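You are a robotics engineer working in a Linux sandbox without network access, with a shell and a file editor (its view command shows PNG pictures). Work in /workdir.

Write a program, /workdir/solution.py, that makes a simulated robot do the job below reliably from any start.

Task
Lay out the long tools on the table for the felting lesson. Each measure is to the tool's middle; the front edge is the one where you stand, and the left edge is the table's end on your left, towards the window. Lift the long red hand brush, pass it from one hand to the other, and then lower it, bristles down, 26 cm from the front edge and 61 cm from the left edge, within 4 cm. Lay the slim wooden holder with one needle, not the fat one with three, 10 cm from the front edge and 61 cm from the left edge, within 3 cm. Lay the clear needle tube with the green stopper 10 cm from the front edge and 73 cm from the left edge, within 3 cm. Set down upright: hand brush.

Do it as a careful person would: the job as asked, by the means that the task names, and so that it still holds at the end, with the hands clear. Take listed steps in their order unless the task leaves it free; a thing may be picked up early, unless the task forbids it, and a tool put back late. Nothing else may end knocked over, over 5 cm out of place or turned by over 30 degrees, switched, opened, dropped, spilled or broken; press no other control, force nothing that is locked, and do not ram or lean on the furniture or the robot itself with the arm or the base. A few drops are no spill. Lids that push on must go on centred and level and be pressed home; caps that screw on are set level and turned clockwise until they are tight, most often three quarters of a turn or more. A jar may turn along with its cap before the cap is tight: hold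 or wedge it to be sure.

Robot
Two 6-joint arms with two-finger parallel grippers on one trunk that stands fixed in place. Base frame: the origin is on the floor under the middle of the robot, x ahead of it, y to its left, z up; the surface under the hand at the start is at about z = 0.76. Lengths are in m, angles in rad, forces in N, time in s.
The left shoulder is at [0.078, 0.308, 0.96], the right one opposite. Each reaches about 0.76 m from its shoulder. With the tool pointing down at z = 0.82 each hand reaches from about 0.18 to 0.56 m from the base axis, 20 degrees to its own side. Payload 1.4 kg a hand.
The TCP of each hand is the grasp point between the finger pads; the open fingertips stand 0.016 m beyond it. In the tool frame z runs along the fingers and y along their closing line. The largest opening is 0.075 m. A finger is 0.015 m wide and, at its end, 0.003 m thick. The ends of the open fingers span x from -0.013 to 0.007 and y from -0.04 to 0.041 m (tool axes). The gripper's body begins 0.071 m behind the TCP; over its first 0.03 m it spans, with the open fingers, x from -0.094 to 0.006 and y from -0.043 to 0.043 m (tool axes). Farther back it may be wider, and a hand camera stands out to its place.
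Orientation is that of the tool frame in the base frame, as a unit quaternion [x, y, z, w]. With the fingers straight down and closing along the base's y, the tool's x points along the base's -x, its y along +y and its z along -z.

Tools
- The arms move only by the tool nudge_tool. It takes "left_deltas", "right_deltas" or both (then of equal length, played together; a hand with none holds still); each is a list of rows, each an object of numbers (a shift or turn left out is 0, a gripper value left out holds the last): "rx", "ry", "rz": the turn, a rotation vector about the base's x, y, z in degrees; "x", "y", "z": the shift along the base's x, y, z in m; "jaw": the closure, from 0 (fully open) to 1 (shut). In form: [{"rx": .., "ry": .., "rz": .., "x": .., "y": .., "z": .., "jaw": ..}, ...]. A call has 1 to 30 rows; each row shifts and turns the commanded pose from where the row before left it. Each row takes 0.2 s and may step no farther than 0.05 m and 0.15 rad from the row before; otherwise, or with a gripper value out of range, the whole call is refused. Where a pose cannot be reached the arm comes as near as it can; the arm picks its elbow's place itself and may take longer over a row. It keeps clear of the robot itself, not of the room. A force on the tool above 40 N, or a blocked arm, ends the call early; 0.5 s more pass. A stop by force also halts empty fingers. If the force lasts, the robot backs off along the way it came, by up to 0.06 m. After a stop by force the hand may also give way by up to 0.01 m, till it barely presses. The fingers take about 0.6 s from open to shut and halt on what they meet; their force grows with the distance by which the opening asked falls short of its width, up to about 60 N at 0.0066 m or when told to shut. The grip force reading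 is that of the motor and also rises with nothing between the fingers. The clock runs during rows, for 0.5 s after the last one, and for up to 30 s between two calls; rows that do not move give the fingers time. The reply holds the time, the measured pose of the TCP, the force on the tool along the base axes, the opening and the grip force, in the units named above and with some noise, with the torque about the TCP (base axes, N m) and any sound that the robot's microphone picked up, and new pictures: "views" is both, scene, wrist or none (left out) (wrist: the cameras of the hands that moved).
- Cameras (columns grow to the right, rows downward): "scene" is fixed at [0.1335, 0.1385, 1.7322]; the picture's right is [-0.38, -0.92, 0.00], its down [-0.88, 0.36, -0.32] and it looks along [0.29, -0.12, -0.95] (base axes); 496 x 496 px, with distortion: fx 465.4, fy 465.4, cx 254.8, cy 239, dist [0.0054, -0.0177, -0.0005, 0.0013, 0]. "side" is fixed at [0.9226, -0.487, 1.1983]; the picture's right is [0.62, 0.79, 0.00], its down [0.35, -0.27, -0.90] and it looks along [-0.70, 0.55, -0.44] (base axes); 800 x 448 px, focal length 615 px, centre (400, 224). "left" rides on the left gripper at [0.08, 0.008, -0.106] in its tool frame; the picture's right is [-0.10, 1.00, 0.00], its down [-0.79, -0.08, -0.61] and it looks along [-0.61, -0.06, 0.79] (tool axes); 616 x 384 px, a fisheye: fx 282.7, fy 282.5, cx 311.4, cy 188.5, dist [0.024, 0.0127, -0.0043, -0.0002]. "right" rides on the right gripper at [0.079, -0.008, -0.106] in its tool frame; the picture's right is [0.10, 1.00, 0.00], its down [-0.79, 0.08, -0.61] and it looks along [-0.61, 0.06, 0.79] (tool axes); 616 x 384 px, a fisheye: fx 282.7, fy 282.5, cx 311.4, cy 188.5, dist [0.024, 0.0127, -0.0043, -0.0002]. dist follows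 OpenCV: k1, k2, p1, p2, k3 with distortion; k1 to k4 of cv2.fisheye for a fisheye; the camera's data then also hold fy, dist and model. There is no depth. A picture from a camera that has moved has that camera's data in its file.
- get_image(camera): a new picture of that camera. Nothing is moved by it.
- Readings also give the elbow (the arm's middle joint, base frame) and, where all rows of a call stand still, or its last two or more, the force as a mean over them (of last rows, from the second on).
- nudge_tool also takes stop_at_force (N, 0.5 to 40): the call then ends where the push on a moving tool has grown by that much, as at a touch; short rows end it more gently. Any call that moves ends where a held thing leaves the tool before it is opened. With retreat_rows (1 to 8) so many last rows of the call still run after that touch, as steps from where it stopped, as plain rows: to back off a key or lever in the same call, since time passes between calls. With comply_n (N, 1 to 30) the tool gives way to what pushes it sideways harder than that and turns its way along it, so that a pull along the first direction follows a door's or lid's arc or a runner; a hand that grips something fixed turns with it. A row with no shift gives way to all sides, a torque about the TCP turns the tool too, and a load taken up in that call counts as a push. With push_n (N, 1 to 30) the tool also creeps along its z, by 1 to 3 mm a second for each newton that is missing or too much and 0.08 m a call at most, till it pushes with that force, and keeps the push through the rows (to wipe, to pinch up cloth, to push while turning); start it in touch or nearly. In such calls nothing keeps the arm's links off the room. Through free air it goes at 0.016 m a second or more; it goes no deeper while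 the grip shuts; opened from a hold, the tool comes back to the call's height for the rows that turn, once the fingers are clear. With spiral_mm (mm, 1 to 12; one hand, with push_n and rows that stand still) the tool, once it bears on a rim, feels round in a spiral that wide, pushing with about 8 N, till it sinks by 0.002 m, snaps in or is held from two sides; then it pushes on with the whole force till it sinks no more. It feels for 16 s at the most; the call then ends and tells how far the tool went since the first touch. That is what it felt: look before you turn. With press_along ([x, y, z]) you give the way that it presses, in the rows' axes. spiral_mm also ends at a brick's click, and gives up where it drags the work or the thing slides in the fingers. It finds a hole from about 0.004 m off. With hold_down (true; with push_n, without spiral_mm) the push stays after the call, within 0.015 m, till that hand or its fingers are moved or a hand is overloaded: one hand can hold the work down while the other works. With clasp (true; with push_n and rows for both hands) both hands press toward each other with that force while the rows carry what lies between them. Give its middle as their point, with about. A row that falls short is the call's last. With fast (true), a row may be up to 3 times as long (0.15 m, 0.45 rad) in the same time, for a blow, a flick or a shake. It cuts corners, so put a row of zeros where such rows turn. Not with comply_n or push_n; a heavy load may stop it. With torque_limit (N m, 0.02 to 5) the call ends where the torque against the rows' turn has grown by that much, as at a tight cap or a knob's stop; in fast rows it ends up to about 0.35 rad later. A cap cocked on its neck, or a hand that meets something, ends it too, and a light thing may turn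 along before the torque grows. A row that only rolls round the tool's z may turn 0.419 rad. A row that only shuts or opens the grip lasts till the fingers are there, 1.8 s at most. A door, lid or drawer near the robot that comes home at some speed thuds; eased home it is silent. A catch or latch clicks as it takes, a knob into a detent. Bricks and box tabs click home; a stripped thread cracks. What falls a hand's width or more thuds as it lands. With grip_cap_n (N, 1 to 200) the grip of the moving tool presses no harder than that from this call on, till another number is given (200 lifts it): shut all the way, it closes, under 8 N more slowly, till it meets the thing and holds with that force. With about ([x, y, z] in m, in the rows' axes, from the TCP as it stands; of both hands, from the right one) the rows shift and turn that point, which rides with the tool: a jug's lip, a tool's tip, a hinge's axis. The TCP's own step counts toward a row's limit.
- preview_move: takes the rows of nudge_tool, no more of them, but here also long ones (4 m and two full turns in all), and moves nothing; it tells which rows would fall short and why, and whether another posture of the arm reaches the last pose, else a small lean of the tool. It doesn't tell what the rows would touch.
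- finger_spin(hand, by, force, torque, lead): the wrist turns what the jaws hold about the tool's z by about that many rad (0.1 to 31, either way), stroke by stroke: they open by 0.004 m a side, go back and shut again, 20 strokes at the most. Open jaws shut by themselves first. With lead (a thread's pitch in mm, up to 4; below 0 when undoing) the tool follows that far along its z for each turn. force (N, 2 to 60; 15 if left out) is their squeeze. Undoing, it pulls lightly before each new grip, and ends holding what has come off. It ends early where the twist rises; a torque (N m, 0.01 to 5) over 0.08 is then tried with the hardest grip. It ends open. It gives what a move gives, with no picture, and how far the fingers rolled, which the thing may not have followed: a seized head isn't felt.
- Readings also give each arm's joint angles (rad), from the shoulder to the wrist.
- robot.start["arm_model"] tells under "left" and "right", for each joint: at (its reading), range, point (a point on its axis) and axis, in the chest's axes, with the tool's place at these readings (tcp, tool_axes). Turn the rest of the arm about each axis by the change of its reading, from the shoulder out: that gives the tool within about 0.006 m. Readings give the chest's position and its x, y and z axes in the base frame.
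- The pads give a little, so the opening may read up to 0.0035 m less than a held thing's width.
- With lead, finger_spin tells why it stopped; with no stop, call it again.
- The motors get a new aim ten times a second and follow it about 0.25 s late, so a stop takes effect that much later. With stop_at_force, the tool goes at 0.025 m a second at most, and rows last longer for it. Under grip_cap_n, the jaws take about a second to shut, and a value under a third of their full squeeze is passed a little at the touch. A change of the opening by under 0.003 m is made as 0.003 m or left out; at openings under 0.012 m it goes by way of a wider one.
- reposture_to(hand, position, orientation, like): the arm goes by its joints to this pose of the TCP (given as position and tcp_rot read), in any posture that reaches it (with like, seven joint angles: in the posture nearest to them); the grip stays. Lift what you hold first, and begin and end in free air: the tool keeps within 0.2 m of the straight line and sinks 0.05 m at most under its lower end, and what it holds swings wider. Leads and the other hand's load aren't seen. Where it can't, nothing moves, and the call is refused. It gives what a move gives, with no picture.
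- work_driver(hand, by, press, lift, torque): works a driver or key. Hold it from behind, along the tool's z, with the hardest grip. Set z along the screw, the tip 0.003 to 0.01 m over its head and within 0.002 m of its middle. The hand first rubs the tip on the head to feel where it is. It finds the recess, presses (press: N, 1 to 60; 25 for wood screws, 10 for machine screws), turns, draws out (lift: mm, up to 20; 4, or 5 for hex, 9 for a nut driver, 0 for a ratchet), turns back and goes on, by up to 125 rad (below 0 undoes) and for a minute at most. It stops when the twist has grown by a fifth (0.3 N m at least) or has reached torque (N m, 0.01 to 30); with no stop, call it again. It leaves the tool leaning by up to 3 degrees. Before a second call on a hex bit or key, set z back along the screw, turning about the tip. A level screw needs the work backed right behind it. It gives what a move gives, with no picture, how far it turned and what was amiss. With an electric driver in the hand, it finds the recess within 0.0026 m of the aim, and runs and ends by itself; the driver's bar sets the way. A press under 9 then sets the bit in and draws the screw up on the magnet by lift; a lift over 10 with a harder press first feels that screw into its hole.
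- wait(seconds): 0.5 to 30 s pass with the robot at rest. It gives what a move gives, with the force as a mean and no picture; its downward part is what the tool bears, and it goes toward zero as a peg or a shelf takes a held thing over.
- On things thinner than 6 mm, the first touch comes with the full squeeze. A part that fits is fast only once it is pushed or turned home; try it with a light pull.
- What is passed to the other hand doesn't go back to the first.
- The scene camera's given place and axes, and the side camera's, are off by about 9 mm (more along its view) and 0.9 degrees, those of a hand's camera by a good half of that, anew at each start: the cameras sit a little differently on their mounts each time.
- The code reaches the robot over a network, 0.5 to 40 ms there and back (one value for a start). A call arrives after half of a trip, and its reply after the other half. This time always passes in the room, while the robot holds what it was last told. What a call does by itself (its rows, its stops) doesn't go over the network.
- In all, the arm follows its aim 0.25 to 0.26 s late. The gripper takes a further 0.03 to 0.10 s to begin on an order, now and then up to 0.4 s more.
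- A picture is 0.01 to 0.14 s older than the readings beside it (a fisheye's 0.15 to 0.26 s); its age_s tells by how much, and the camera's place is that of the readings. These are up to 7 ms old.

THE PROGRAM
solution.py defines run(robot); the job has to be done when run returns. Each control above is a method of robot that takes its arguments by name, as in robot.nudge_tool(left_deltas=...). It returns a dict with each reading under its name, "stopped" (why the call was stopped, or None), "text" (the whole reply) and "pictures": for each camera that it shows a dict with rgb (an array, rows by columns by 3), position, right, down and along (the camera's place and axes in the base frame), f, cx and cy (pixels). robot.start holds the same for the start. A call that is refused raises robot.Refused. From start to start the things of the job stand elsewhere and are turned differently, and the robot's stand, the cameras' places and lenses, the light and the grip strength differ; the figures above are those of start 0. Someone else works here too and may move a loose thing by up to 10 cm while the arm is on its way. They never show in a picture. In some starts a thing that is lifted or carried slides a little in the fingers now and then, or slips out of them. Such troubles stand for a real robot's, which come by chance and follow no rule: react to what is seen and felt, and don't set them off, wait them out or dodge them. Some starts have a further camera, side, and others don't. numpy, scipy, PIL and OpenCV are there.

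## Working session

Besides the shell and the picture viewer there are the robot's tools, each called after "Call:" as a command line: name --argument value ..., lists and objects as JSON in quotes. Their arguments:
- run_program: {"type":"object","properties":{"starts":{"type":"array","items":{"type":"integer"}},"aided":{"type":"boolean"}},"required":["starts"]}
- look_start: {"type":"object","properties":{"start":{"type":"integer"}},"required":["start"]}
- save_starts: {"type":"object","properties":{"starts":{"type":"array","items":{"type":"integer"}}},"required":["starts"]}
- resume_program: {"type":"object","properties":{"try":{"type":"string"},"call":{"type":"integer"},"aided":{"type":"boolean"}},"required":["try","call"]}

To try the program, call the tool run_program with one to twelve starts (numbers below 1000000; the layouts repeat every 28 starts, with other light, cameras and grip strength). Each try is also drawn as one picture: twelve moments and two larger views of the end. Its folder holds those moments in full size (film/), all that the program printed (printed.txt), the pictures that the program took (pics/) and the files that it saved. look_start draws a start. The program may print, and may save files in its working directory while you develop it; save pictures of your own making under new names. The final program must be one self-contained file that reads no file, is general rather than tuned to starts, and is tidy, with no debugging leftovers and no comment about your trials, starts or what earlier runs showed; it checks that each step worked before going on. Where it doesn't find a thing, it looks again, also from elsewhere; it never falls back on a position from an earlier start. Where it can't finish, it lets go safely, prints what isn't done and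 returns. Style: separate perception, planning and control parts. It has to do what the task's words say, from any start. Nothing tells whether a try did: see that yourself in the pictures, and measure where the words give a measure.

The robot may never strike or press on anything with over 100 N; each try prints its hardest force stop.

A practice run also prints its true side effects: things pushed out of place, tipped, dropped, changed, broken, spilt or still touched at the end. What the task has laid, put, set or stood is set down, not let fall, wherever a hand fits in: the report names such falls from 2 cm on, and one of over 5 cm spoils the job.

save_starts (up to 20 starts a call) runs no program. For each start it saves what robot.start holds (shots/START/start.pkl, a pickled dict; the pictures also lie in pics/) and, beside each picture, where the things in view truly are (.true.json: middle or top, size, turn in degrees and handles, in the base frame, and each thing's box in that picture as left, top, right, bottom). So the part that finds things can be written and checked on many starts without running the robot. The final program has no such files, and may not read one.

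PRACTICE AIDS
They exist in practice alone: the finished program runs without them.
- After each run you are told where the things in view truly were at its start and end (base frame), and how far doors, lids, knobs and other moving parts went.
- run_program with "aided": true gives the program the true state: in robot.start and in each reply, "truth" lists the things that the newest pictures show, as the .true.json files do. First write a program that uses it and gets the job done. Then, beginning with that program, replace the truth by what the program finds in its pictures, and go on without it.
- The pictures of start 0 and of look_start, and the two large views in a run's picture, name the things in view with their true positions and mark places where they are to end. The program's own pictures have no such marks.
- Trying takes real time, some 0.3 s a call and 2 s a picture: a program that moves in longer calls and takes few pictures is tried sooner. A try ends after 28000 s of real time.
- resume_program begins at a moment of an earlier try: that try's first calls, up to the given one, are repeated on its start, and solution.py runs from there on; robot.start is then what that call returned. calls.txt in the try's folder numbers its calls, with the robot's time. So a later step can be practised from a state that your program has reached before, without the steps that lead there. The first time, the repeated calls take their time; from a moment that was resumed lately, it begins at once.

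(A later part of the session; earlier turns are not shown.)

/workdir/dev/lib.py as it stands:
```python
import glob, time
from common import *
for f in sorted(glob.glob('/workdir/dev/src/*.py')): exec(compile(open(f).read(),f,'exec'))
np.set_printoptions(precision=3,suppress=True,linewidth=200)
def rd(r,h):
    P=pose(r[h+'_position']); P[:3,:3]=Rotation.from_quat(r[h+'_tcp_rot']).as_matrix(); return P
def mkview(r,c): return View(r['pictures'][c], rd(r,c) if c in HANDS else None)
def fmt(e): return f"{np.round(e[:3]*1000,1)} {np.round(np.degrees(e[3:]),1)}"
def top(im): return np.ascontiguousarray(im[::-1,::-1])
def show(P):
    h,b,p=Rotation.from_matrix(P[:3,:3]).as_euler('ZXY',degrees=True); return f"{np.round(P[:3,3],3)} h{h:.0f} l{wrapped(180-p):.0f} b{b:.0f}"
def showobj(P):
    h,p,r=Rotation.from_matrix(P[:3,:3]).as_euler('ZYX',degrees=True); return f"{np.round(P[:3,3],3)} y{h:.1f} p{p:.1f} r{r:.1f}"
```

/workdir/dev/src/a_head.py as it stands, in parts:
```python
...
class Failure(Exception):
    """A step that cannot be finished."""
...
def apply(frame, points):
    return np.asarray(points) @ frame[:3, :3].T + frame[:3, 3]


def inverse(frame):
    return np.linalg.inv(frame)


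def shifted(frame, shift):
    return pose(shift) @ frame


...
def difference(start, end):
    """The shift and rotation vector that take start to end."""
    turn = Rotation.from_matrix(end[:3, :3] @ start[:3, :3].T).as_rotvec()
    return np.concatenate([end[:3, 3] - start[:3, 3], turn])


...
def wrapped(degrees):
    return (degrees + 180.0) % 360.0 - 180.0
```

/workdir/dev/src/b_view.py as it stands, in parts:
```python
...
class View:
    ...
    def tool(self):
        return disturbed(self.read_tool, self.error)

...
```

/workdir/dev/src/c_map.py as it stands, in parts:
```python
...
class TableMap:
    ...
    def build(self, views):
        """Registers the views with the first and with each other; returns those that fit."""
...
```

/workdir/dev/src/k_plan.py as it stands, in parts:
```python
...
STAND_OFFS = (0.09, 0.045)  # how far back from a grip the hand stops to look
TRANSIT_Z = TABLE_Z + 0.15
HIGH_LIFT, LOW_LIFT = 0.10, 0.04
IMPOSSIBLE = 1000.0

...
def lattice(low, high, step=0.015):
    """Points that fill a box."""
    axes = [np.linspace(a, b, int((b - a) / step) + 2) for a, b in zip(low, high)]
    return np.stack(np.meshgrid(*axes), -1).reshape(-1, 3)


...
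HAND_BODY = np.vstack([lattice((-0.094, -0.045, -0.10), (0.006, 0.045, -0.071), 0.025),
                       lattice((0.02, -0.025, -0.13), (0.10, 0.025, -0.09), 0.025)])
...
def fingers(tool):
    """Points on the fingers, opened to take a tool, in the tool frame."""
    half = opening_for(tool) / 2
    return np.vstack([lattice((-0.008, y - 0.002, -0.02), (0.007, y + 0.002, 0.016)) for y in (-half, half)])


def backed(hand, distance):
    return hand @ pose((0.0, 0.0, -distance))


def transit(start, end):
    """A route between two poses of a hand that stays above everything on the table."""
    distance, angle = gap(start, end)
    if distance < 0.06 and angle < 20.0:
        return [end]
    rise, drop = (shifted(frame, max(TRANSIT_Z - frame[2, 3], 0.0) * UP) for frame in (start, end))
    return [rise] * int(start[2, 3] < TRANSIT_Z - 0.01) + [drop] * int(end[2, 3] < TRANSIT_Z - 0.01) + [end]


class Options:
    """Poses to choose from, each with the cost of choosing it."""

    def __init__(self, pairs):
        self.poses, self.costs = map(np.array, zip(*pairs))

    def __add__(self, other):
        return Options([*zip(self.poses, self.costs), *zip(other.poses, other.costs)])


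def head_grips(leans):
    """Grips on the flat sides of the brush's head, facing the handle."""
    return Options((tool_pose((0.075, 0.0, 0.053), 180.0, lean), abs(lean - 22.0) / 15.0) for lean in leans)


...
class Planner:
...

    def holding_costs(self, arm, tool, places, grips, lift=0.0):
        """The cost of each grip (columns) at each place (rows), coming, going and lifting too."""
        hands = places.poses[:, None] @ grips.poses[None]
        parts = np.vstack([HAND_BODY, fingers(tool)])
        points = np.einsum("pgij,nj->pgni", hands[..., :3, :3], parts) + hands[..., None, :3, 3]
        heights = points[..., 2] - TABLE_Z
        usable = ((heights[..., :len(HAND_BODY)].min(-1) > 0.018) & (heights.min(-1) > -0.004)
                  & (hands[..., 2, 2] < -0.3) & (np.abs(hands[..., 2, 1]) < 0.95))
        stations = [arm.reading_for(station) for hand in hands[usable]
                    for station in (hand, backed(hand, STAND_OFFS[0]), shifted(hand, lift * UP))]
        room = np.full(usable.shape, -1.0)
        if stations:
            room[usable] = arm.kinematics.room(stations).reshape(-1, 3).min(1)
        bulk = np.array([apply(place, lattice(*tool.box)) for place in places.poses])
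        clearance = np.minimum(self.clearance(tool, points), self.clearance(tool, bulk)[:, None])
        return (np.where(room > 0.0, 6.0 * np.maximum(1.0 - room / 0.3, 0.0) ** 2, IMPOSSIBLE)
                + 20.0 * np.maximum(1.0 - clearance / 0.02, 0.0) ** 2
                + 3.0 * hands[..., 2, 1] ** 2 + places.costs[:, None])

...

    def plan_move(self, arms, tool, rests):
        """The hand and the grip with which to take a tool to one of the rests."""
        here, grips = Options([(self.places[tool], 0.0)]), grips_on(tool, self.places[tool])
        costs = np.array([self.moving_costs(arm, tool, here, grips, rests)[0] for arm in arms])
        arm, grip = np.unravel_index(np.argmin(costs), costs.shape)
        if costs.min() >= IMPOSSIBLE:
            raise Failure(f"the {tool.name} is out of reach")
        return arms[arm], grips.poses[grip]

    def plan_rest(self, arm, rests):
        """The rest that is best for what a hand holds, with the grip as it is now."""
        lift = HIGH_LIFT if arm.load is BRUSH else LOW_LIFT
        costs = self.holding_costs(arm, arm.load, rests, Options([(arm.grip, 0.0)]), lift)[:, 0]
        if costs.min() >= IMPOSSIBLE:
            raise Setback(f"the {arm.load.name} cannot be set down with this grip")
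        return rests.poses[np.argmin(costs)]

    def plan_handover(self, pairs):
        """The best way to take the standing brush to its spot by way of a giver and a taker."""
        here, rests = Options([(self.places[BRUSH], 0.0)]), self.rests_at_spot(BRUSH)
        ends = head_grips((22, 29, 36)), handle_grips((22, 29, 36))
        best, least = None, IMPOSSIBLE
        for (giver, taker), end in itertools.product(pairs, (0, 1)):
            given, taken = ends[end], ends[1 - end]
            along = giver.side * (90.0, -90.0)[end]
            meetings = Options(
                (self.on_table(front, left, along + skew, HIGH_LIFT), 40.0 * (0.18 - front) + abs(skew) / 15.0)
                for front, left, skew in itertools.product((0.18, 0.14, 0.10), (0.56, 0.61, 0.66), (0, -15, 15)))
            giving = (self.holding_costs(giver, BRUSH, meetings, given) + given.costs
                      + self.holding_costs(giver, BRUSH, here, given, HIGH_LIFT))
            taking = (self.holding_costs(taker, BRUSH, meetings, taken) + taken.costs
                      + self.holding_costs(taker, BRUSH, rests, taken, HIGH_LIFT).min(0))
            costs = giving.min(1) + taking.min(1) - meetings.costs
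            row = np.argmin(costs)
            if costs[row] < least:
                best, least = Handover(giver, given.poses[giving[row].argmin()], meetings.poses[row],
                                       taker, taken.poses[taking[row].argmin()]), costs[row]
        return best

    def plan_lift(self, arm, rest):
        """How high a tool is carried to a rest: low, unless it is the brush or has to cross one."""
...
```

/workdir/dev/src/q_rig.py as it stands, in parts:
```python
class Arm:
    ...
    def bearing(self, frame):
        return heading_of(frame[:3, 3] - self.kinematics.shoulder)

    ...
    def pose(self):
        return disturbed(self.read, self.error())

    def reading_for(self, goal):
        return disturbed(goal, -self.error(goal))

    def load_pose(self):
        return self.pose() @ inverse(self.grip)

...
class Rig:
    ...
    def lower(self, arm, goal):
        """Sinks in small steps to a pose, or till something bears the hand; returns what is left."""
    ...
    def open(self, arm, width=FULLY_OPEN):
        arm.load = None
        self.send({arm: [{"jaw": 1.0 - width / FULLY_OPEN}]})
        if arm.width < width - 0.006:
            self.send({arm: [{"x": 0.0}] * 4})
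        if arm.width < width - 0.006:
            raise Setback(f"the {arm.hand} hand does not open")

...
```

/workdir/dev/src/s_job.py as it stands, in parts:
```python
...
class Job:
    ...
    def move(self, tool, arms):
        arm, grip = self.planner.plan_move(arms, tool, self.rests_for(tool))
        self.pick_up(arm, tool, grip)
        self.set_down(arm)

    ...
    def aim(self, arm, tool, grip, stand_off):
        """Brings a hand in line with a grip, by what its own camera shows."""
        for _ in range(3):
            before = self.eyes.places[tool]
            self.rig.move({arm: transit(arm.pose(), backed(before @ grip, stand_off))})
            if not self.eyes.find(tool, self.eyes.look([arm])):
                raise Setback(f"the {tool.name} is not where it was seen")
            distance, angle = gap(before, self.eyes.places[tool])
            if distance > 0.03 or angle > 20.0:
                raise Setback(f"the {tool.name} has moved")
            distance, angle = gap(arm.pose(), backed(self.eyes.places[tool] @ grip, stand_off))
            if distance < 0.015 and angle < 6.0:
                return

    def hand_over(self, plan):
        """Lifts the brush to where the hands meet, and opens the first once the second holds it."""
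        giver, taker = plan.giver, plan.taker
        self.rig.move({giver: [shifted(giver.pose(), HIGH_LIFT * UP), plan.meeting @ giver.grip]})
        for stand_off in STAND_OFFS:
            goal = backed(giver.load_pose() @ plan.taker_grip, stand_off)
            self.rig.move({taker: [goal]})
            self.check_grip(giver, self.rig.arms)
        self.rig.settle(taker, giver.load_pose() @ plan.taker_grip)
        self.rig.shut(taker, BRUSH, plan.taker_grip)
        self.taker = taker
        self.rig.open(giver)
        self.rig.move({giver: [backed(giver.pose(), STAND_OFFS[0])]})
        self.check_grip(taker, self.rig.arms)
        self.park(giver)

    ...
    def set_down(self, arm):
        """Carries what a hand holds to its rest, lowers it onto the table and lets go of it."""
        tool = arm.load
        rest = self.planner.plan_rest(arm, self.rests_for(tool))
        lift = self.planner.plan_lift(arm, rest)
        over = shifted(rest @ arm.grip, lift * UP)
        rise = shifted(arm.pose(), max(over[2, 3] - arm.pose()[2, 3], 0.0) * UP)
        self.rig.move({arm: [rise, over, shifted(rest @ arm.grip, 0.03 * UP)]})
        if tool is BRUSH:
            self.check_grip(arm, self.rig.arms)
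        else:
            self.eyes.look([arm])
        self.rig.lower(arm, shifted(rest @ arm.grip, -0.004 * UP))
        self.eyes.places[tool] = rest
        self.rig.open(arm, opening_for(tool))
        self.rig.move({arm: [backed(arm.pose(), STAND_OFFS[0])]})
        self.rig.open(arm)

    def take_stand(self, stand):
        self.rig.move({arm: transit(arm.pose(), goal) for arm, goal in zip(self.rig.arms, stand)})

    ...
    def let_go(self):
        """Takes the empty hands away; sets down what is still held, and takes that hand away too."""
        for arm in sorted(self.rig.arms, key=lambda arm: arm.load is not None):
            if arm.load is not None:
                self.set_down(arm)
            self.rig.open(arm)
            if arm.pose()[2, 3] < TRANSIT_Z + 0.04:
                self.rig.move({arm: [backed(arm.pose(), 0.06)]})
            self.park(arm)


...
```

```bash
cd /workdir/dev && python - <<'EOF'
p='/workdir/dev/src/k_plan.py'; s=open(p).read()
a=s.index('def transit('); b=s.index('class Options')
s=s[:a]+'''def within_reach(arm, goal):
    """A pose in the air, drawn towards the shoulder as far as the arm needs."""
    inward = -pose(yaw=arm.bearing(goal))[:3, 0]
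    choices = [shifted(goal, pull * inward) for pull in np.arange(0.0, 0.15, 0.005)]
    return choices[np.argmax(arm.kinematics.room(list(map(arm.reading_for, choices))) > 0.06)]


def raised(arm, hand, height):
    """A hand's pose brought up to a height, if it is lower."""
    return within_reach(arm, shifted(hand, max(height - hand[2, 3], 0.0) * UP))


def transit(arm, goal):
    """A route for an empty hand that stays above everything on the table."""
    distance, angle = gap(arm.pose(), goal)
    if distance < 0.08 and angle < 20.0:
        return [goal]
    return [raised(arm, end, TRANSIT_Z) for end in (arm.pose(), goal) if end[2, 3] < TRANSIT_Z - 0.02] + [goal]


'''+s[b:]
a=s.index('    def holding_costs('); b=s.index('    def plan_move(')
s=s[:a]+'''    def holding_costs(self, arm, tool, places, grips):
        """The cost of holding a tool at each place (rows) with each grip (columns)."""
        hands = places.poses[:, None] @ grips.poses[None]
        parts = np.vstack([HAND_BODY, fingers(tool)])
        points = np.einsum("pgij,nj->pgni", hands[..., :3, :3], parts) + hands[..., None, :3, 3]
        heights = points[..., 2] - TABLE_Z
        usable = ((heights[..., :len(HAND_BODY)].min(-1) > 0.018) & (heights.min(-1) > -0.004)
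                  & (points[..., 0].min(-1) > TRUNK_FRONT)
                  & (hands[..., 2, 2] < -0.3) & (np.abs(hands[..., 2, 1]) < 0.95))
        readings = np.reshape([arm.reading_for(hand) for hand in hands[usable]], (-1, 4, 4))
        room = np.full(usable.shape, -1.0)
        if usable.any():
            room[usable] = np.minimum(arm.kinematics.room(readings),
                                      arm.kinematics.room(backed(readings, STAND_OFFS[-1])))
        bulk = np.array([apply(place, lattice(*tool.box)) for place in places.poses])
        clearance = np.minimum(self.clearance(tool, points), self.clearance(tool, bulk)[:, None])
        return (np.where(room > 0.0, 10.0 * np.maximum(1.0 - room / 0.2, 0.0) ** 2, IMPOSSIBLE)
                + 20.0 * np.maximum(1.0 - clearance / 0.02, 0.0) ** 2
                + 15.0 * np.maximum(-arm.side * hands[..., 1, 3] - 0.08, 0.0)
                + 3.0 * hands[..., 2, 1] ** 2 + places.costs[:, None])

    def moving_costs(self, arm, tool, starts, grips, ends):
        """The cost of taking a tool from each start (rows) to its best end, with each grip (columns)."""
        return (self.holding_costs(arm, tool, starts, grips) + grips.costs
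                + self.holding_costs(arm, tool, ends, grips).min(0))

'''+s[b:]
s=s.replace('''        lift = HIGH_LIFT if arm.load is BRUSH else LOW_LIFT
        costs = self.holding_costs(arm, arm.load, rests, Options([(arm.grip, 0.0)]), lift)[:, 0]''','''        costs = self.holding_costs(arm, arm.load, rests, Options([(arm.grip, 0.0)]))[:, 0]''')
s=s.replace('''            giving = (self.holding_costs(giver, BRUSH, meetings, given) + given.costs
                      + self.holding_costs(giver, BRUSH, here, given, HIGH_LIFT))
            taking = (self.holding_costs(taker, BRUSH, meetings, taken) + taken.costs
                      + self.holding_costs(taker, BRUSH, rests, taken, HIGH_LIFT).min(0))
''','''            giving = self.moving_costs(giver, BRUSH, meetings, given, here)
            taking = self.moving_costs(taker, BRUSH, meetings, taken, rests)
''')
s=s.replace("IMPOSSIBLE = 1000.0","TRUNK_FRONT = 0.15\nIMPOSSIBLE = 1000.0")
s=s.replace("abs(lean - 22.0) / 15.0","abs(lean - 20.0) / 10.0")
open(p,'w').write(s)
p='/workdir/dev/src/s_job.py'; s=open(p).read()
s=s.replace("transit(arm.pose(), backed(before @ grip, stand_off))","transit(arm, within_reach(arm, backed(before @ grip, stand_off)))")
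s=s.replace('''            distance, angle = gap(arm.pose(), backed(self.eyes.places[tool] @ grip, stand_off))
            if distance < 0.015 and angle < 6.0:''','''            if distance < 0.012 and angle < 6.0:''')
s=s.replace("transit(arm.pose(), goal)","transit(arm, goal)")
s=s.replace('''        self.rig.move({giver: [shifted(giver.pose(), HIGH_LIFT * UP), plan.meeting @ giver.grip]})
''','''        meeting = plan.meeting @ giver.grip
        self.rig.move({giver: [raised(giver, giver.pose(), meeting[2, 3]), meeting]})
''')
s=s.replace('''            self.rig.move({taker: [goal]})''','''            self.rig.move({taker: [within_reach(taker, goal)]})''')
s=s.replace('''        lift = self.planner.plan_lift(arm, rest)
        over = shifted(rest @ arm.grip, lift * UP)
        rise = shifted(arm.pose(), max(over[2, 3] - arm.pose()[2, 3], 0.0) * UP)
        self.rig.move({arm: [rise, over, shifted(rest @ arm.grip, 0.03 * UP)]})
''','''        goal = rest @ arm.grip
        height = goal[2, 3] + self.planner.plan_lift(arm, rest)
        self.rig.move({arm: [raised(arm, arm.pose(), height), raised(arm, goal, height), shifted(goal, 0.03 * UP)]})
''')
s=s.replace('''        self.rig.move({giver: [backed(giver.pose(), STAND_OFFS[0])]})
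''','''        self.back_off(giver)
''')
s=s.replace('''        self.rig.move({arm: [backed(arm.pose(), STAND_OFFS[0])]})
        self.rig.open(arm)
''','''        self.back_off(arm)
        self.rig.open(arm)

    def back_off(self, arm):
        near, far = (backed(arm.pose(), distance) for distance in sorted(STAND_OFFS))
        self.rig.move({arm: [near, within_reach(arm, far)]})
''')
s=s.replace('''                self.rig.move({arm: [backed(arm.pose(), 0.06)]})''','''                self.back_off(arm)''')
open(p,'w').write(s)
EOF
python t14.py
cat > build.py <<'EOF'
import glob, sys
text=''.join(open(f).read() for f in sorted(glob.glob('/workdir/dev/src/*.py')))
open('/workdir/dev/built.py','w').write(text)
if sys.argv[1]=='final': open('/workdir/solution.py','w').write(text)
else:
    opts=dict(a.split('=') for a in sys.argv[2:])
    open('/workdir/solution.py','w').write(text+f'\nOPTS={opts!r}\n'+open('/workdir/dev/wrap.py').read())
EOF
cat > wrap.py <<'EOF'
# ---- development wrapper ----
import pickle, time, traceback, sys
np.set_printoptions(precision=3,suppress=True,linewidth=200)
def _fmt(e): return f"{np.round(e[:3]*1000,1)} {np.round(np.degrees(e[3:]),1)}"
def _show(P):
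    h,b,p=Rotation.from_matrix(P[:3,:3]).as_euler('ZXY',degrees=True); return f"{np.round(P[:3,3],3)} h{h:.0f} l{wrapped(180-p):.0f} b{b:.0f}"
def _obj(P):
    h,p,r=Rotation.from_matrix(P[:3,:3]).as_euler('ZYX',degrees=True); return f"{np.round(P[:3,3],3)} y{h:.1f} p{p:.1f} r{r:.1f}"
_S=dict(n=0,t=0,truth={},log=[],job=None,F=np.eye(4))
_out=open('dev.txt','w')
def _p(*a): print(f"[{_S['n']:3d} {_S['t']:6.1f}]",*a,file=_out,flush=True)
_NAMES={BRUSH:'hand brush',HOLDER:'slim wooden needle holder',TUBE:'spare needle tube'}
class _Robot:
    def __init__(s,r): s.r=r; s.start=r.start; s.Refused=r.Refused; s.note(r.start)
    def note(s,rep):
        for t in rep.get('truth') or []: _S['truth'][t['name']]=dict(t,n=_S['n'])
        _S['t']=rep.get('time',_S['t'])
    def __getattr__(s,name):
        def f(**kw):
            rep=getattr(s.r,name)(**kw); _S['n']+=1; s.note(rep)
            if rep.get('stopped'): _p('STOPPED',rep['stopped'])
            extra=[l for l in rep.get('text','').split('\n') if not l.startswith(('left_','right_','time','chest','left joints','right joints')) and name=='nudge_tool']
            if extra and not rep.get('pictures'): _p('TEXT',extra)
            _S['log'].append((name,kw,{k:v for k,v in rep.items() if k!='pictures'}))
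            return rep
        return f
def _truth(tool):
    t=_S['truth'].get(_NAMES[tool])
    if not t: return ''
    return f" TRUE({t['n']}) {np.round(apply(_S['F'],t['centre']),3)} y{t.get('yaw')} t{t.get('tilt')} z{t.get('foot_top_z')}"
def _wrap(cls,name,before=None,after=None):
    old=getattr(cls,name)
    def new(self,*a,**k):
        if before: before(self,*a,**k)
        r=old(self,*a,**k)
        if after: after(r,self,*a,**k)
        return r
    setattr(cls,name,new)
def _map(r,eyes):
    _p('map',r,None if eyes.corner is None else _obj(eyes.corner),[np.round(m*1000,1) for m in eyes.mounts.values()],_fmt(eyes.scene.error))
    t=_S['truth'].get('craft table')
    if t and r:
        true=pose((t['top'][0]-0.49,t['top'][1]+0.76,0.76)); _S['F']=eyes.corner@inverse(true); _p('  corner error',_fmt(difference(true,eyes.corner)))
    pickle.dump(dict(total=eyes.table.total,weight=eyes.table.weight,on_table=eyes.table.on_table,corner=eyes.corner),open('map.pkl','wb'))
_wrap(Eyes,'make_map',after=_map)
def _look(views,eyes,arms,scene=False):
    for a,v in zip(arms,views): _p('  look',a.hand,_show(a.pose()),'err',_fmt(v.error),getattr(v,'support',None),'' if v.registered else 'UNREGISTERED')
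    pickle.dump(dict(places={t.name:p for t,p in eyes.places.items()},truth=dict(_S['truth']),F=_S['F'],views=[dict({k:x for k,x in vars(v).items() if k not in('colours','rgb')},rgb=v.rgb.astype(np.uint8)) for v in views]),open(f"look{_S['n']:03d}.pkl",'wb'))
_wrap(Eyes,'look',after=_look)
_wrap(Eyes,'find',after=lambda r,e,tool,views:_p('  find',tool.name,_obj(e.places[tool]) if r else 'NONE',_truth(tool)))
def _grip(r,e,arm,views):
    _p('  expected',_obj(arm.load_pose()),'grip',_show(arm.grip))
    if r is None: _p('  grip NONE',_truth(BRUSH))
    else: B=arm.pose()@inverse(r); _p('  measured',_obj(B),'grip',_show(r),'mid',np.round(apply(B,(0,0,0.039)),3),_truth(BRUSH))
_wrap(Eyes,'grip_on_brush',after=_grip)
_wrap(Rig,'settle',after=lambda r,g,arm,goal:_p('  settled',arm.hand,_show(goal),_fmt(difference(goal,arm.pose())),'lag',_fmt(difference(arm.command,arm.read))))
_wrap(Rig,'lower',after=lambda r,g,arm,goal:_p('  lowered',arm.hand,_show(goal),_fmt(difference(goal,arm.pose())),'lag',_fmt(difference(arm.command,arm.read)),_S['log'][-1][2][arm.hand+'_wrist_force']))
_wrap(Rig,'shut',after=lambda r,g,arm,tool,grip:_p('  shut',arm.hand,arm.width,_S['log'][-1][2][arm.hand+'_finger_force'],_show(grip)))
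def _moved(r,g,routes):
    for a,route in routes.items():
        d,ang=gap(route[-1],a.pose()); _p('  moved',a.hand,_show(route[-1]),f'{d*1000:.0f}mm {ang:.1f}deg w{a.width}','SHORT' if d>0.015 or ang>3 else '')
_wrap(Rig,'move',after=_moved)
for _n in ('see_to','inspect','pick_up','hand_over','set_down','let_go'):
    _wrap(Job,_n,before=lambda j,*a,_n=_n:_p(_n.upper(),*[getattr(x,'name',getattr(x,'hand','')) for x in a]))
def _sb(self,*a): Exception.__init__(self,*a); _p('RAISE',type(self).__name__,*a)
Failure.__init__=_sb
exec(open('/workdir/dev/faults.py').read())
_run=run
def run(robot):
    t=time.time()
    try: _run(_Robot(robot))
    except Exception: _p(traceback.format_exc()); print(traceback.format_exc())
    pickle.dump(_S['log'],open('log.pkl','wb')); print('calls',_S['n'],'sim',_S['t'],'real',round(time.time()-t))
EOF
echo "pass" > faults.py
python build.py dev && python -c "import ast;ast.parse(open('/workdir/solution.py').read())"
```

```text
0 left handle [0.438 0.19  0.824] h-52 l22 b0 meet [0.47 0.05 0.86] y-90.0 p0.0 r0.0 rest [ 0.55  -0.075  0.813] h90 l22 b0 0.26 0.6
      slim needle holder right [ 0.38  -0.257  0.777] h-90 l10 b0 -> [0.387 0.    0.777] h-0 l10 b0 [0.39  0.    0.766] y0.0 p0.0 r0.0 0.04 1.0
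      needle tube right [ 0.473 -0.25   0.777] h-0 l10 b0 -> [ 0.387 -0.12   0.777] h-0 l10 b0 [ 0.39  -0.12   0.769] y0.0 p0.0 r0.0 0.04 1.0
1 right handle [ 0.453 -0.033  0.824] h91 l22 b0 meet [ 0.47 -0.05  0.86] y90.0 p0.0 r0.0 rest [0.55  0.075 0.813] h-90 l22 b0 0.26 0.8
      slim needle holder right [ 0.38  -0.257  0.777] h-90 l10 b0 -> [0.387 0.    0.777] h-0 l10 b0 [0.39  0.    0.766] y0.0 p0.0 r0.0 0.04 1.4
      needle tube right [ 0.473 -0.251  0.777] h-0 l10 b0 -> [ 0.387 -0.12   0.777] h-0 l10 b0 [ 0.39  -0.12   0.769] y0.0 p0.0 r0.0 0.04 1.4
2 right head [0.491 0.065 0.813] h-4 l36 b0 meet [0.52 0.   0.86] y-90.0 p0.0 r0.0 rest [0.59  0.104 0.824] h-80 l36 b0 0.26 0.7
      slim needle holder right [ 0.43  -0.207  0.777] h-90 l10 b0 -> [0.437 0.05  0.777] h-0 l10 b0 [0.44  0.05  0.766] y0.0 p0.0 r0.0 0.04 1.3
      needle tube right [ 0.523 -0.201  0.777] h-0 l10 b0 -> [ 0.437 -0.07   0.777] h-0 l10 b0 [ 0.44  -0.07   0.769] y0.0 p0.0 r0.0 0.04 1.3
3 right handle [0.352 0.06  0.824] h69 l22 b0 meet [0.42 0.1  0.86] y90.0 p0.0 r0.0 rest [0.5   0.175 0.813] h-90 l22 b0 0.26 0.7
      slim needle holder right [ 0.33  -0.157  0.777] h90 l10 b0 -> [0.337 0.101 0.777] h160 l10 b-0 [0.34  0.1   0.766] y-20.0 p0.0 r0.0 0.04 1.3
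      needle tube right [ 0.423 -0.151  0.777] h-0 l10 b0 -> [ 0.337 -0.02   0.777] h-0 l10 b0 [ 0.34  -0.02   0.769] y0.0 p0.0 r0.0 0.04 1.3
4 right handle [0.442 0.088 0.824] h71 l29 b0 meet [0.48 0.05 0.86] y90.0 p0.0 r0.0 rest [0.587 0.124 0.813] h-80 l29 b0 0.26 0.7
      slim needle holder right [ 0.43  -0.207  0.777] h-90 l10 b0 -> [0.437 0.05  0.777] h-0 l10 b0 [0.44  0.05  0.766] y0.0 p0.0 r0.0 0.04 1.4
      needle tube right [ 0.523 -0.201  0.777] h-0 l10 b0 -> [ 0.437 -0.07   0.777] h-0 l10 b0 [ 0.44  -0.07   0.769] y0.0 p0.0 r0.0 0.04 1.3
5 right handle [ 0.345 -0.093  0.824] h46 l22 b0 meet [ 0.47 -0.05  0.86] y90.0 p0.0 r0.0 rest [0.537 0.074 0.813] h-80 l22 b0 0.26 0.7
      slim needle holder right [ 0.38  -0.257  0.777] h-90 l10 b0 -> [0.387 0.    0.777] h-0 l10 b0 [0.39  0.    0.766] y0.0 p0.0 r0.0 0.04 1.3
      needle tube right [ 0.473 -0.251  0.777] h-0 l10 b0 -> [ 0.387 -0.12   0.777] h-0 l10 b0 [ 0.39  -0.12   0.769] y0.0 p0.0 r0.0 0.04 1.3
6 right handle [0.421 0.013 0.824] h34 l22 b0 meet [0.47 0.   0.86] y90.0 p0.0 r0.0 rest [0.55  0.125 0.813] h-90 l22 b0 0.26 0.7
7 left handle [0.361 0.306 0.824] h-36 l22 b0 meet [0.42 0.1  0.86] y-90.0 p0.0 r0.0 rest [ 0.5   -0.025  0.813] h90 l22 b0 0.26 0.7
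8 left head [0.429 0.253 0.813] h-63 l22 b0 meet [0.47 0.05 0.86] y90.0 p0.0 r0.0 rest [ 0.54  -0.004  0.824] h80 l29 b0 0.26 0.7
9 right handle [0.498 0.047 0.824] h69 l22 b0 meet [ 0.47 -0.05  0.86] y90.0 p0.0 r0.0 rest [0.55  0.075 0.813] h-90 l22 b0 0.26 0.7
10 right handle [0.337 0.076 0.824] h3 l29 b0 meet [0.47 0.05 0.86] y90.0 p0.0 r0.0 rest [0.55  0.175 0.813] h-90 l22 b0 0.26 0.6
11 left handle [0.493 0.25  0.824] h-54 l36 b-0 meet [0.52 0.   0.86] y-90.0 p0.0 r0.0 rest [ 0.587 -0.074  0.813] h80 l36 b0 0.26 0.7
      slim needle holder right [ 0.43  -0.257  0.777] h-90 l10 b0 -> [0.437 0.    0.777] h-0 l10 b0 [0.44  0.    0.766] y0.0 p0.0 r0.0 0.04 1.4
      needle tube right [ 0.523 -0.251  0.777] h-0 l10 b0 -> [ 0.437 -0.12   0.777] h-0 l10 b0 [ 0.44  -0.12   0.769] y0.0 p0.0 r0.0 0.04 1.4
12 left head [0.438 0.282 0.813] h-80 l22 b0 meet [0.48 0.05 0.86] y90.0 p0.0 r0.0 rest [ 0.581 -0.002  0.824] h70 l36 b0 0.26 0.7
13 left handle [0.435 0.092 0.824] h64 l22 b0 meet [0.47 0.05 0.86] y-90.0 p0.0 r0.0 rest [ 0.537 -0.024  0.813] h80 l22 b-0 0.26 0.7
14 left handle [0.452 0.432 0.824] h-68 l22 b-0 meet [0.47 0.05 0.86] y-90.0 p0.0 r0.0 rest [0.537 0.026 0.813] h80 l29 b0 0.26 0.8
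15 left head [0.27  0.245 0.813] h55 l22 b0 meet [0.42 0.1  0.86] y90.0 p0.0 r0.0 rest [ 0.5   -0.005  0.824] h90 l22 b0 0.26 0.8
16 right head [0.43  0.045 0.813] h85 l22 b0 meet [0.47 0.05 0.86] y-90.0 p0.0 r0.0 rest [0.55  0.105 0.824] h-90 l22 b0 0.26 0.8
17 left handle [0.545 0.257 0.824] h-100 l22 b-0 meet [0.47 0.05 0.86] y-90.0 p0.0 r0.0 rest [ 0.55  -0.075  0.813] h90 l22 b0 0.26 0.8
18 right head [0.433 0.069 0.813] h25 l22 b0 meet [0.48 0.   0.86] y-90.0 p0.0 r0.0 rest [0.59  0.104 0.824] h-80 l36 b0 0.26 0.9
19 right head [0.467 0.037 0.813] h112 l22 b0 meet [0.47 0.05 0.86] y-90.0 p0.0 r0.0 rest [0.55  0.105 0.824] h-90 l22 b0 0.26 0.8
20 left handle [0.342 0.235 0.824] h-4 l22 b0 meet [0.47 0.05 0.86] y-90.0 p0.0 r0.0 rest [ 0.537 -0.024  0.813] h80 l22 b-0 0.26 0.8
21 left head [0.475 0.186 0.813] h-51 l22 b0 meet [ 0.47 -0.05  0.86] y90.0 p0.0 r0.0 rest [ 0.54  -0.054  0.824] h80 l22 b0 0.26 0.8
22 right head [ 0.473 -0.002  0.813] h68 l22 b0 meet [0.47 0.05 0.86] y-90.0 p0.0 r0.0 rest [0.54  0.054 0.824] h-80 l22 b0 0.26 0.8
23 left handle [0.438 0.123 0.824] h37 l22 b0 meet [0.47 0.05 0.86] y-90.0 p0.0 r0.0 rest [ 0.537 -0.024  0.813] h80 l22 b-0 0.26 0.8
24 left head [0.382 0.124 0.813] h-34 l22 b0 meet [0.47 0.05 0.86] y90.0 p0.0 r0.0 rest [ 0.54  -0.004  0.824] h80 l29 b0 0.26 0.8
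25 left head [0.491 0.167 0.813] h-82 l22 b0 meet [0.47 0.05 0.86] y90.0 p0.0 r0.0 rest [ 0.54  -0.004  0.824] h80 l29 b0 0.26 0.8
26 left handle [0.425 0.087 0.824] h64 l22 b0 meet [0.42 0.05 0.86] y-90.0 p0.0 r0.0 rest [ 0.5   -0.075  0.813] h90 l22 b0 0.26 0.8
      slim needle holder right [ 0.33  -0.257  0.777] h-90 l10 b0 -> [0.337 0.    0.777] h-0 l10 b0 [0.34  0.    0.766] y0.0 p0.0 r0.0 0.04 1.4
      needle tube right [ 0.423 -0.251  0.777] h-0 l10 b0 -> [ 0.337 -0.12   0.777] h-0 l10 b0 [ 0.34  -0.12   0.769] y0.0 p0.0 r0.0 0.04 1.4
27 right head [0.386 0.048 0.813] h93 l22 b0 meet [0.48 0.   0.86] y-90.0 p0.0 r0.0 rest [0.59  0.104 0.824] h-80 l36 b0 0.26 0.8
[array([0.16]), array([0.17])]
[array([0.09]), array([0.23])]
[array([0.24]), array([0.15])]
[array([0.38]), array([0.28])]
[array([0.36]), array([0.29])]
```

```bash
cd /workdir/dev && python - <<'EOF'
p='/workdir/dev/src/k_plan.py'; s=open(p).read()
s=s.replace('''                + 3.0 * hands[..., 2, 1] ** 2 + places''','''                + 5.0 * np.maximum(hands[..., 0, 0], 0.0) + 3.0 * hands[..., 2, 1] ** 2 + places''')
open(p,'w').write(s)
EOF
python t14.py | grep -A2 -E "^(3|26) "; python build.py dev
```

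```text
3 right handle [0.352 0.06  0.824] h69 l22 b0 meet [0.42 0.1  0.86] y90.0 p0.0 r0.0 rest [0.5   0.175 0.813] h-90 l22 b0 0.26 0.8
      slim needle holder left [ 0.33  -0.157  0.777] h-90 l17 b0 -> [0.337 0.1   0.777] h-0 l17 b0 [0.34  0.1   0.766] y0.0 p0.0 r0.0 0.04 1.4
      needle tube right [ 0.423 -0.151  0.777] h-0 l10 b0 -> [ 0.337 -0.02   0.777] h-0 l10 b0 [ 0.34  -0.02   0.769] y0.0 p0.0 r0.0 0.04 1.4
--
26 left handle [0.425 0.087 0.824] h64 l22 b0 meet [0.42 0.05 0.86] y-90.0 p0.0 r0.0 rest [ 0.5   -0.075  0.813] h90 l22 b0 0.26 0.8
      slim needle holder right [ 0.33  -0.257  0.777] h-90 l10 b0 -> [0.337 0.    0.777] h-0 l10 b0 [0.34  0.    0.766] y0.0 p0.0 r0.0 0.04 1.6
      needle tube right [ 0.423 -0.251  0.777] h-0 l10 b0 -> [ 0.337 -0.12   0.777] h-0 l10 b0 [ 0.34  -0.12   0.769] y0.0 p0.0 r0.0 0.04 1.5
```

Call:
run_program --starts '[0]' --aided true

```text
start 0: the program ran to its end; ended at 203 s after 125 calls; force stops 0; side effects: none; picture: runs/006_start0/film.png
truly, at the start (base frame, m): hand brush middle [0.472, 0.147, 0.799], turned -52.0 degrees; craft table top [0.78, -0.15, 0.76], turned -90.0 degrees; slim wooden needle holder middle [0.38, -0.26, 0.766], turned 0.0 degrees; spare needle tube middle [0.476, -0.25, 0.769], turned -90.0 degrees; needle peg middle [0.379, -0.304, 0.766], turned 0.0 degrees; short felting needle middle [0.38, -0.325, 0.766], turned 0.0 degrees; needle tube stopper middle [0.43, -0.251, 0.769], turned -90.0 degrees; spare felting needle middle [0.478, -0.251, 0.765], turned -89.0 degrees; spare felting needle middle [0.478, -0.249, 0.764], turned -90.0 degrees; kitchen scale tare button middle [0.614, 0.435, 0.779], slid to -0.0 (shut 0.0, open 0.002); lilac wool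 tuft middle [0.617, 0.35, 0.771]; tool drawer middle [0.499, 0.27, 0.664], slid to 0.0 (shut 0.0, open 0.3); punch cap middle [0.639, -0.276, 0.775], turned -85.0 degrees; wooden holder handle middle [0.663, -0.249, 0.773], turned -90.0 degrees; clear needle guard middle [0.668, -0.095, 0.786], slid to -0.0 (shut 0.0, open 0.022); wooden three-needle holder middle [0.695, -0.249, 0.773], turned -90.0 degrees
truly, at the end (base frame, m): hand brush middle [0.552, -0.008, 0.799], turned -90.0 degrees; craft table top [0.78, -0.15, 0.76], turned -90.0 degrees; slim wooden needle holder middle [0.381, -0.006, 0.766], turned 90.0 degrees; spare needle tube middle [0.397, -0.128, 0.769], turned -90.0 degrees; needle tube stopper middle [0.35, -0.128, 0.769], turned -90.0 degrees; spare felting needle middle [0.398, -0.129, 0.765], turned -90.0 degrees; spare felting needle middle [0.398, -0.126, 0.764], turned -90.0 degrees; kitchen scale tare button middle [0.614, 0.435, 0.779], slid to -0.0 (shut 0.0, open 0.002); punch cap middle [0.639, -0.276, 0.775], turned -85.0 degrees; lilac wool tuft middle [0.617, 0.35, 0.771]; notions drawer middle [0.499, -0.57, 0.664], slid to 0.0 (shut 0.0, open 0.3)
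truly, parts that move: kitchen scale tare button slides from 0 (shut) to 2 (open) mm: -0 at the start, -0 to -0 on the way, -0 at the end; tool drawer slides from 0 (shut) to 300 (open) mm: 0 at the start, 0 to 0 on the way, 0 at the end; clear needle guard slides from 0 (shut) to 22 (open) mm: -0 at the start, -0 to -0 on the way, -0 at the end; notions drawer slides from 0 (shut) to 300 (open) mm: 0 at the start, 0 to 0 on the way, 0 at the end; guard lock collar turns from 0 (shut) to 60 (open) degrees: -0 at the start, -0 to -0 on the way, -0 at the end
Done: all three tools were seen in their places.
calls 125 sim 201.8 real 376
```

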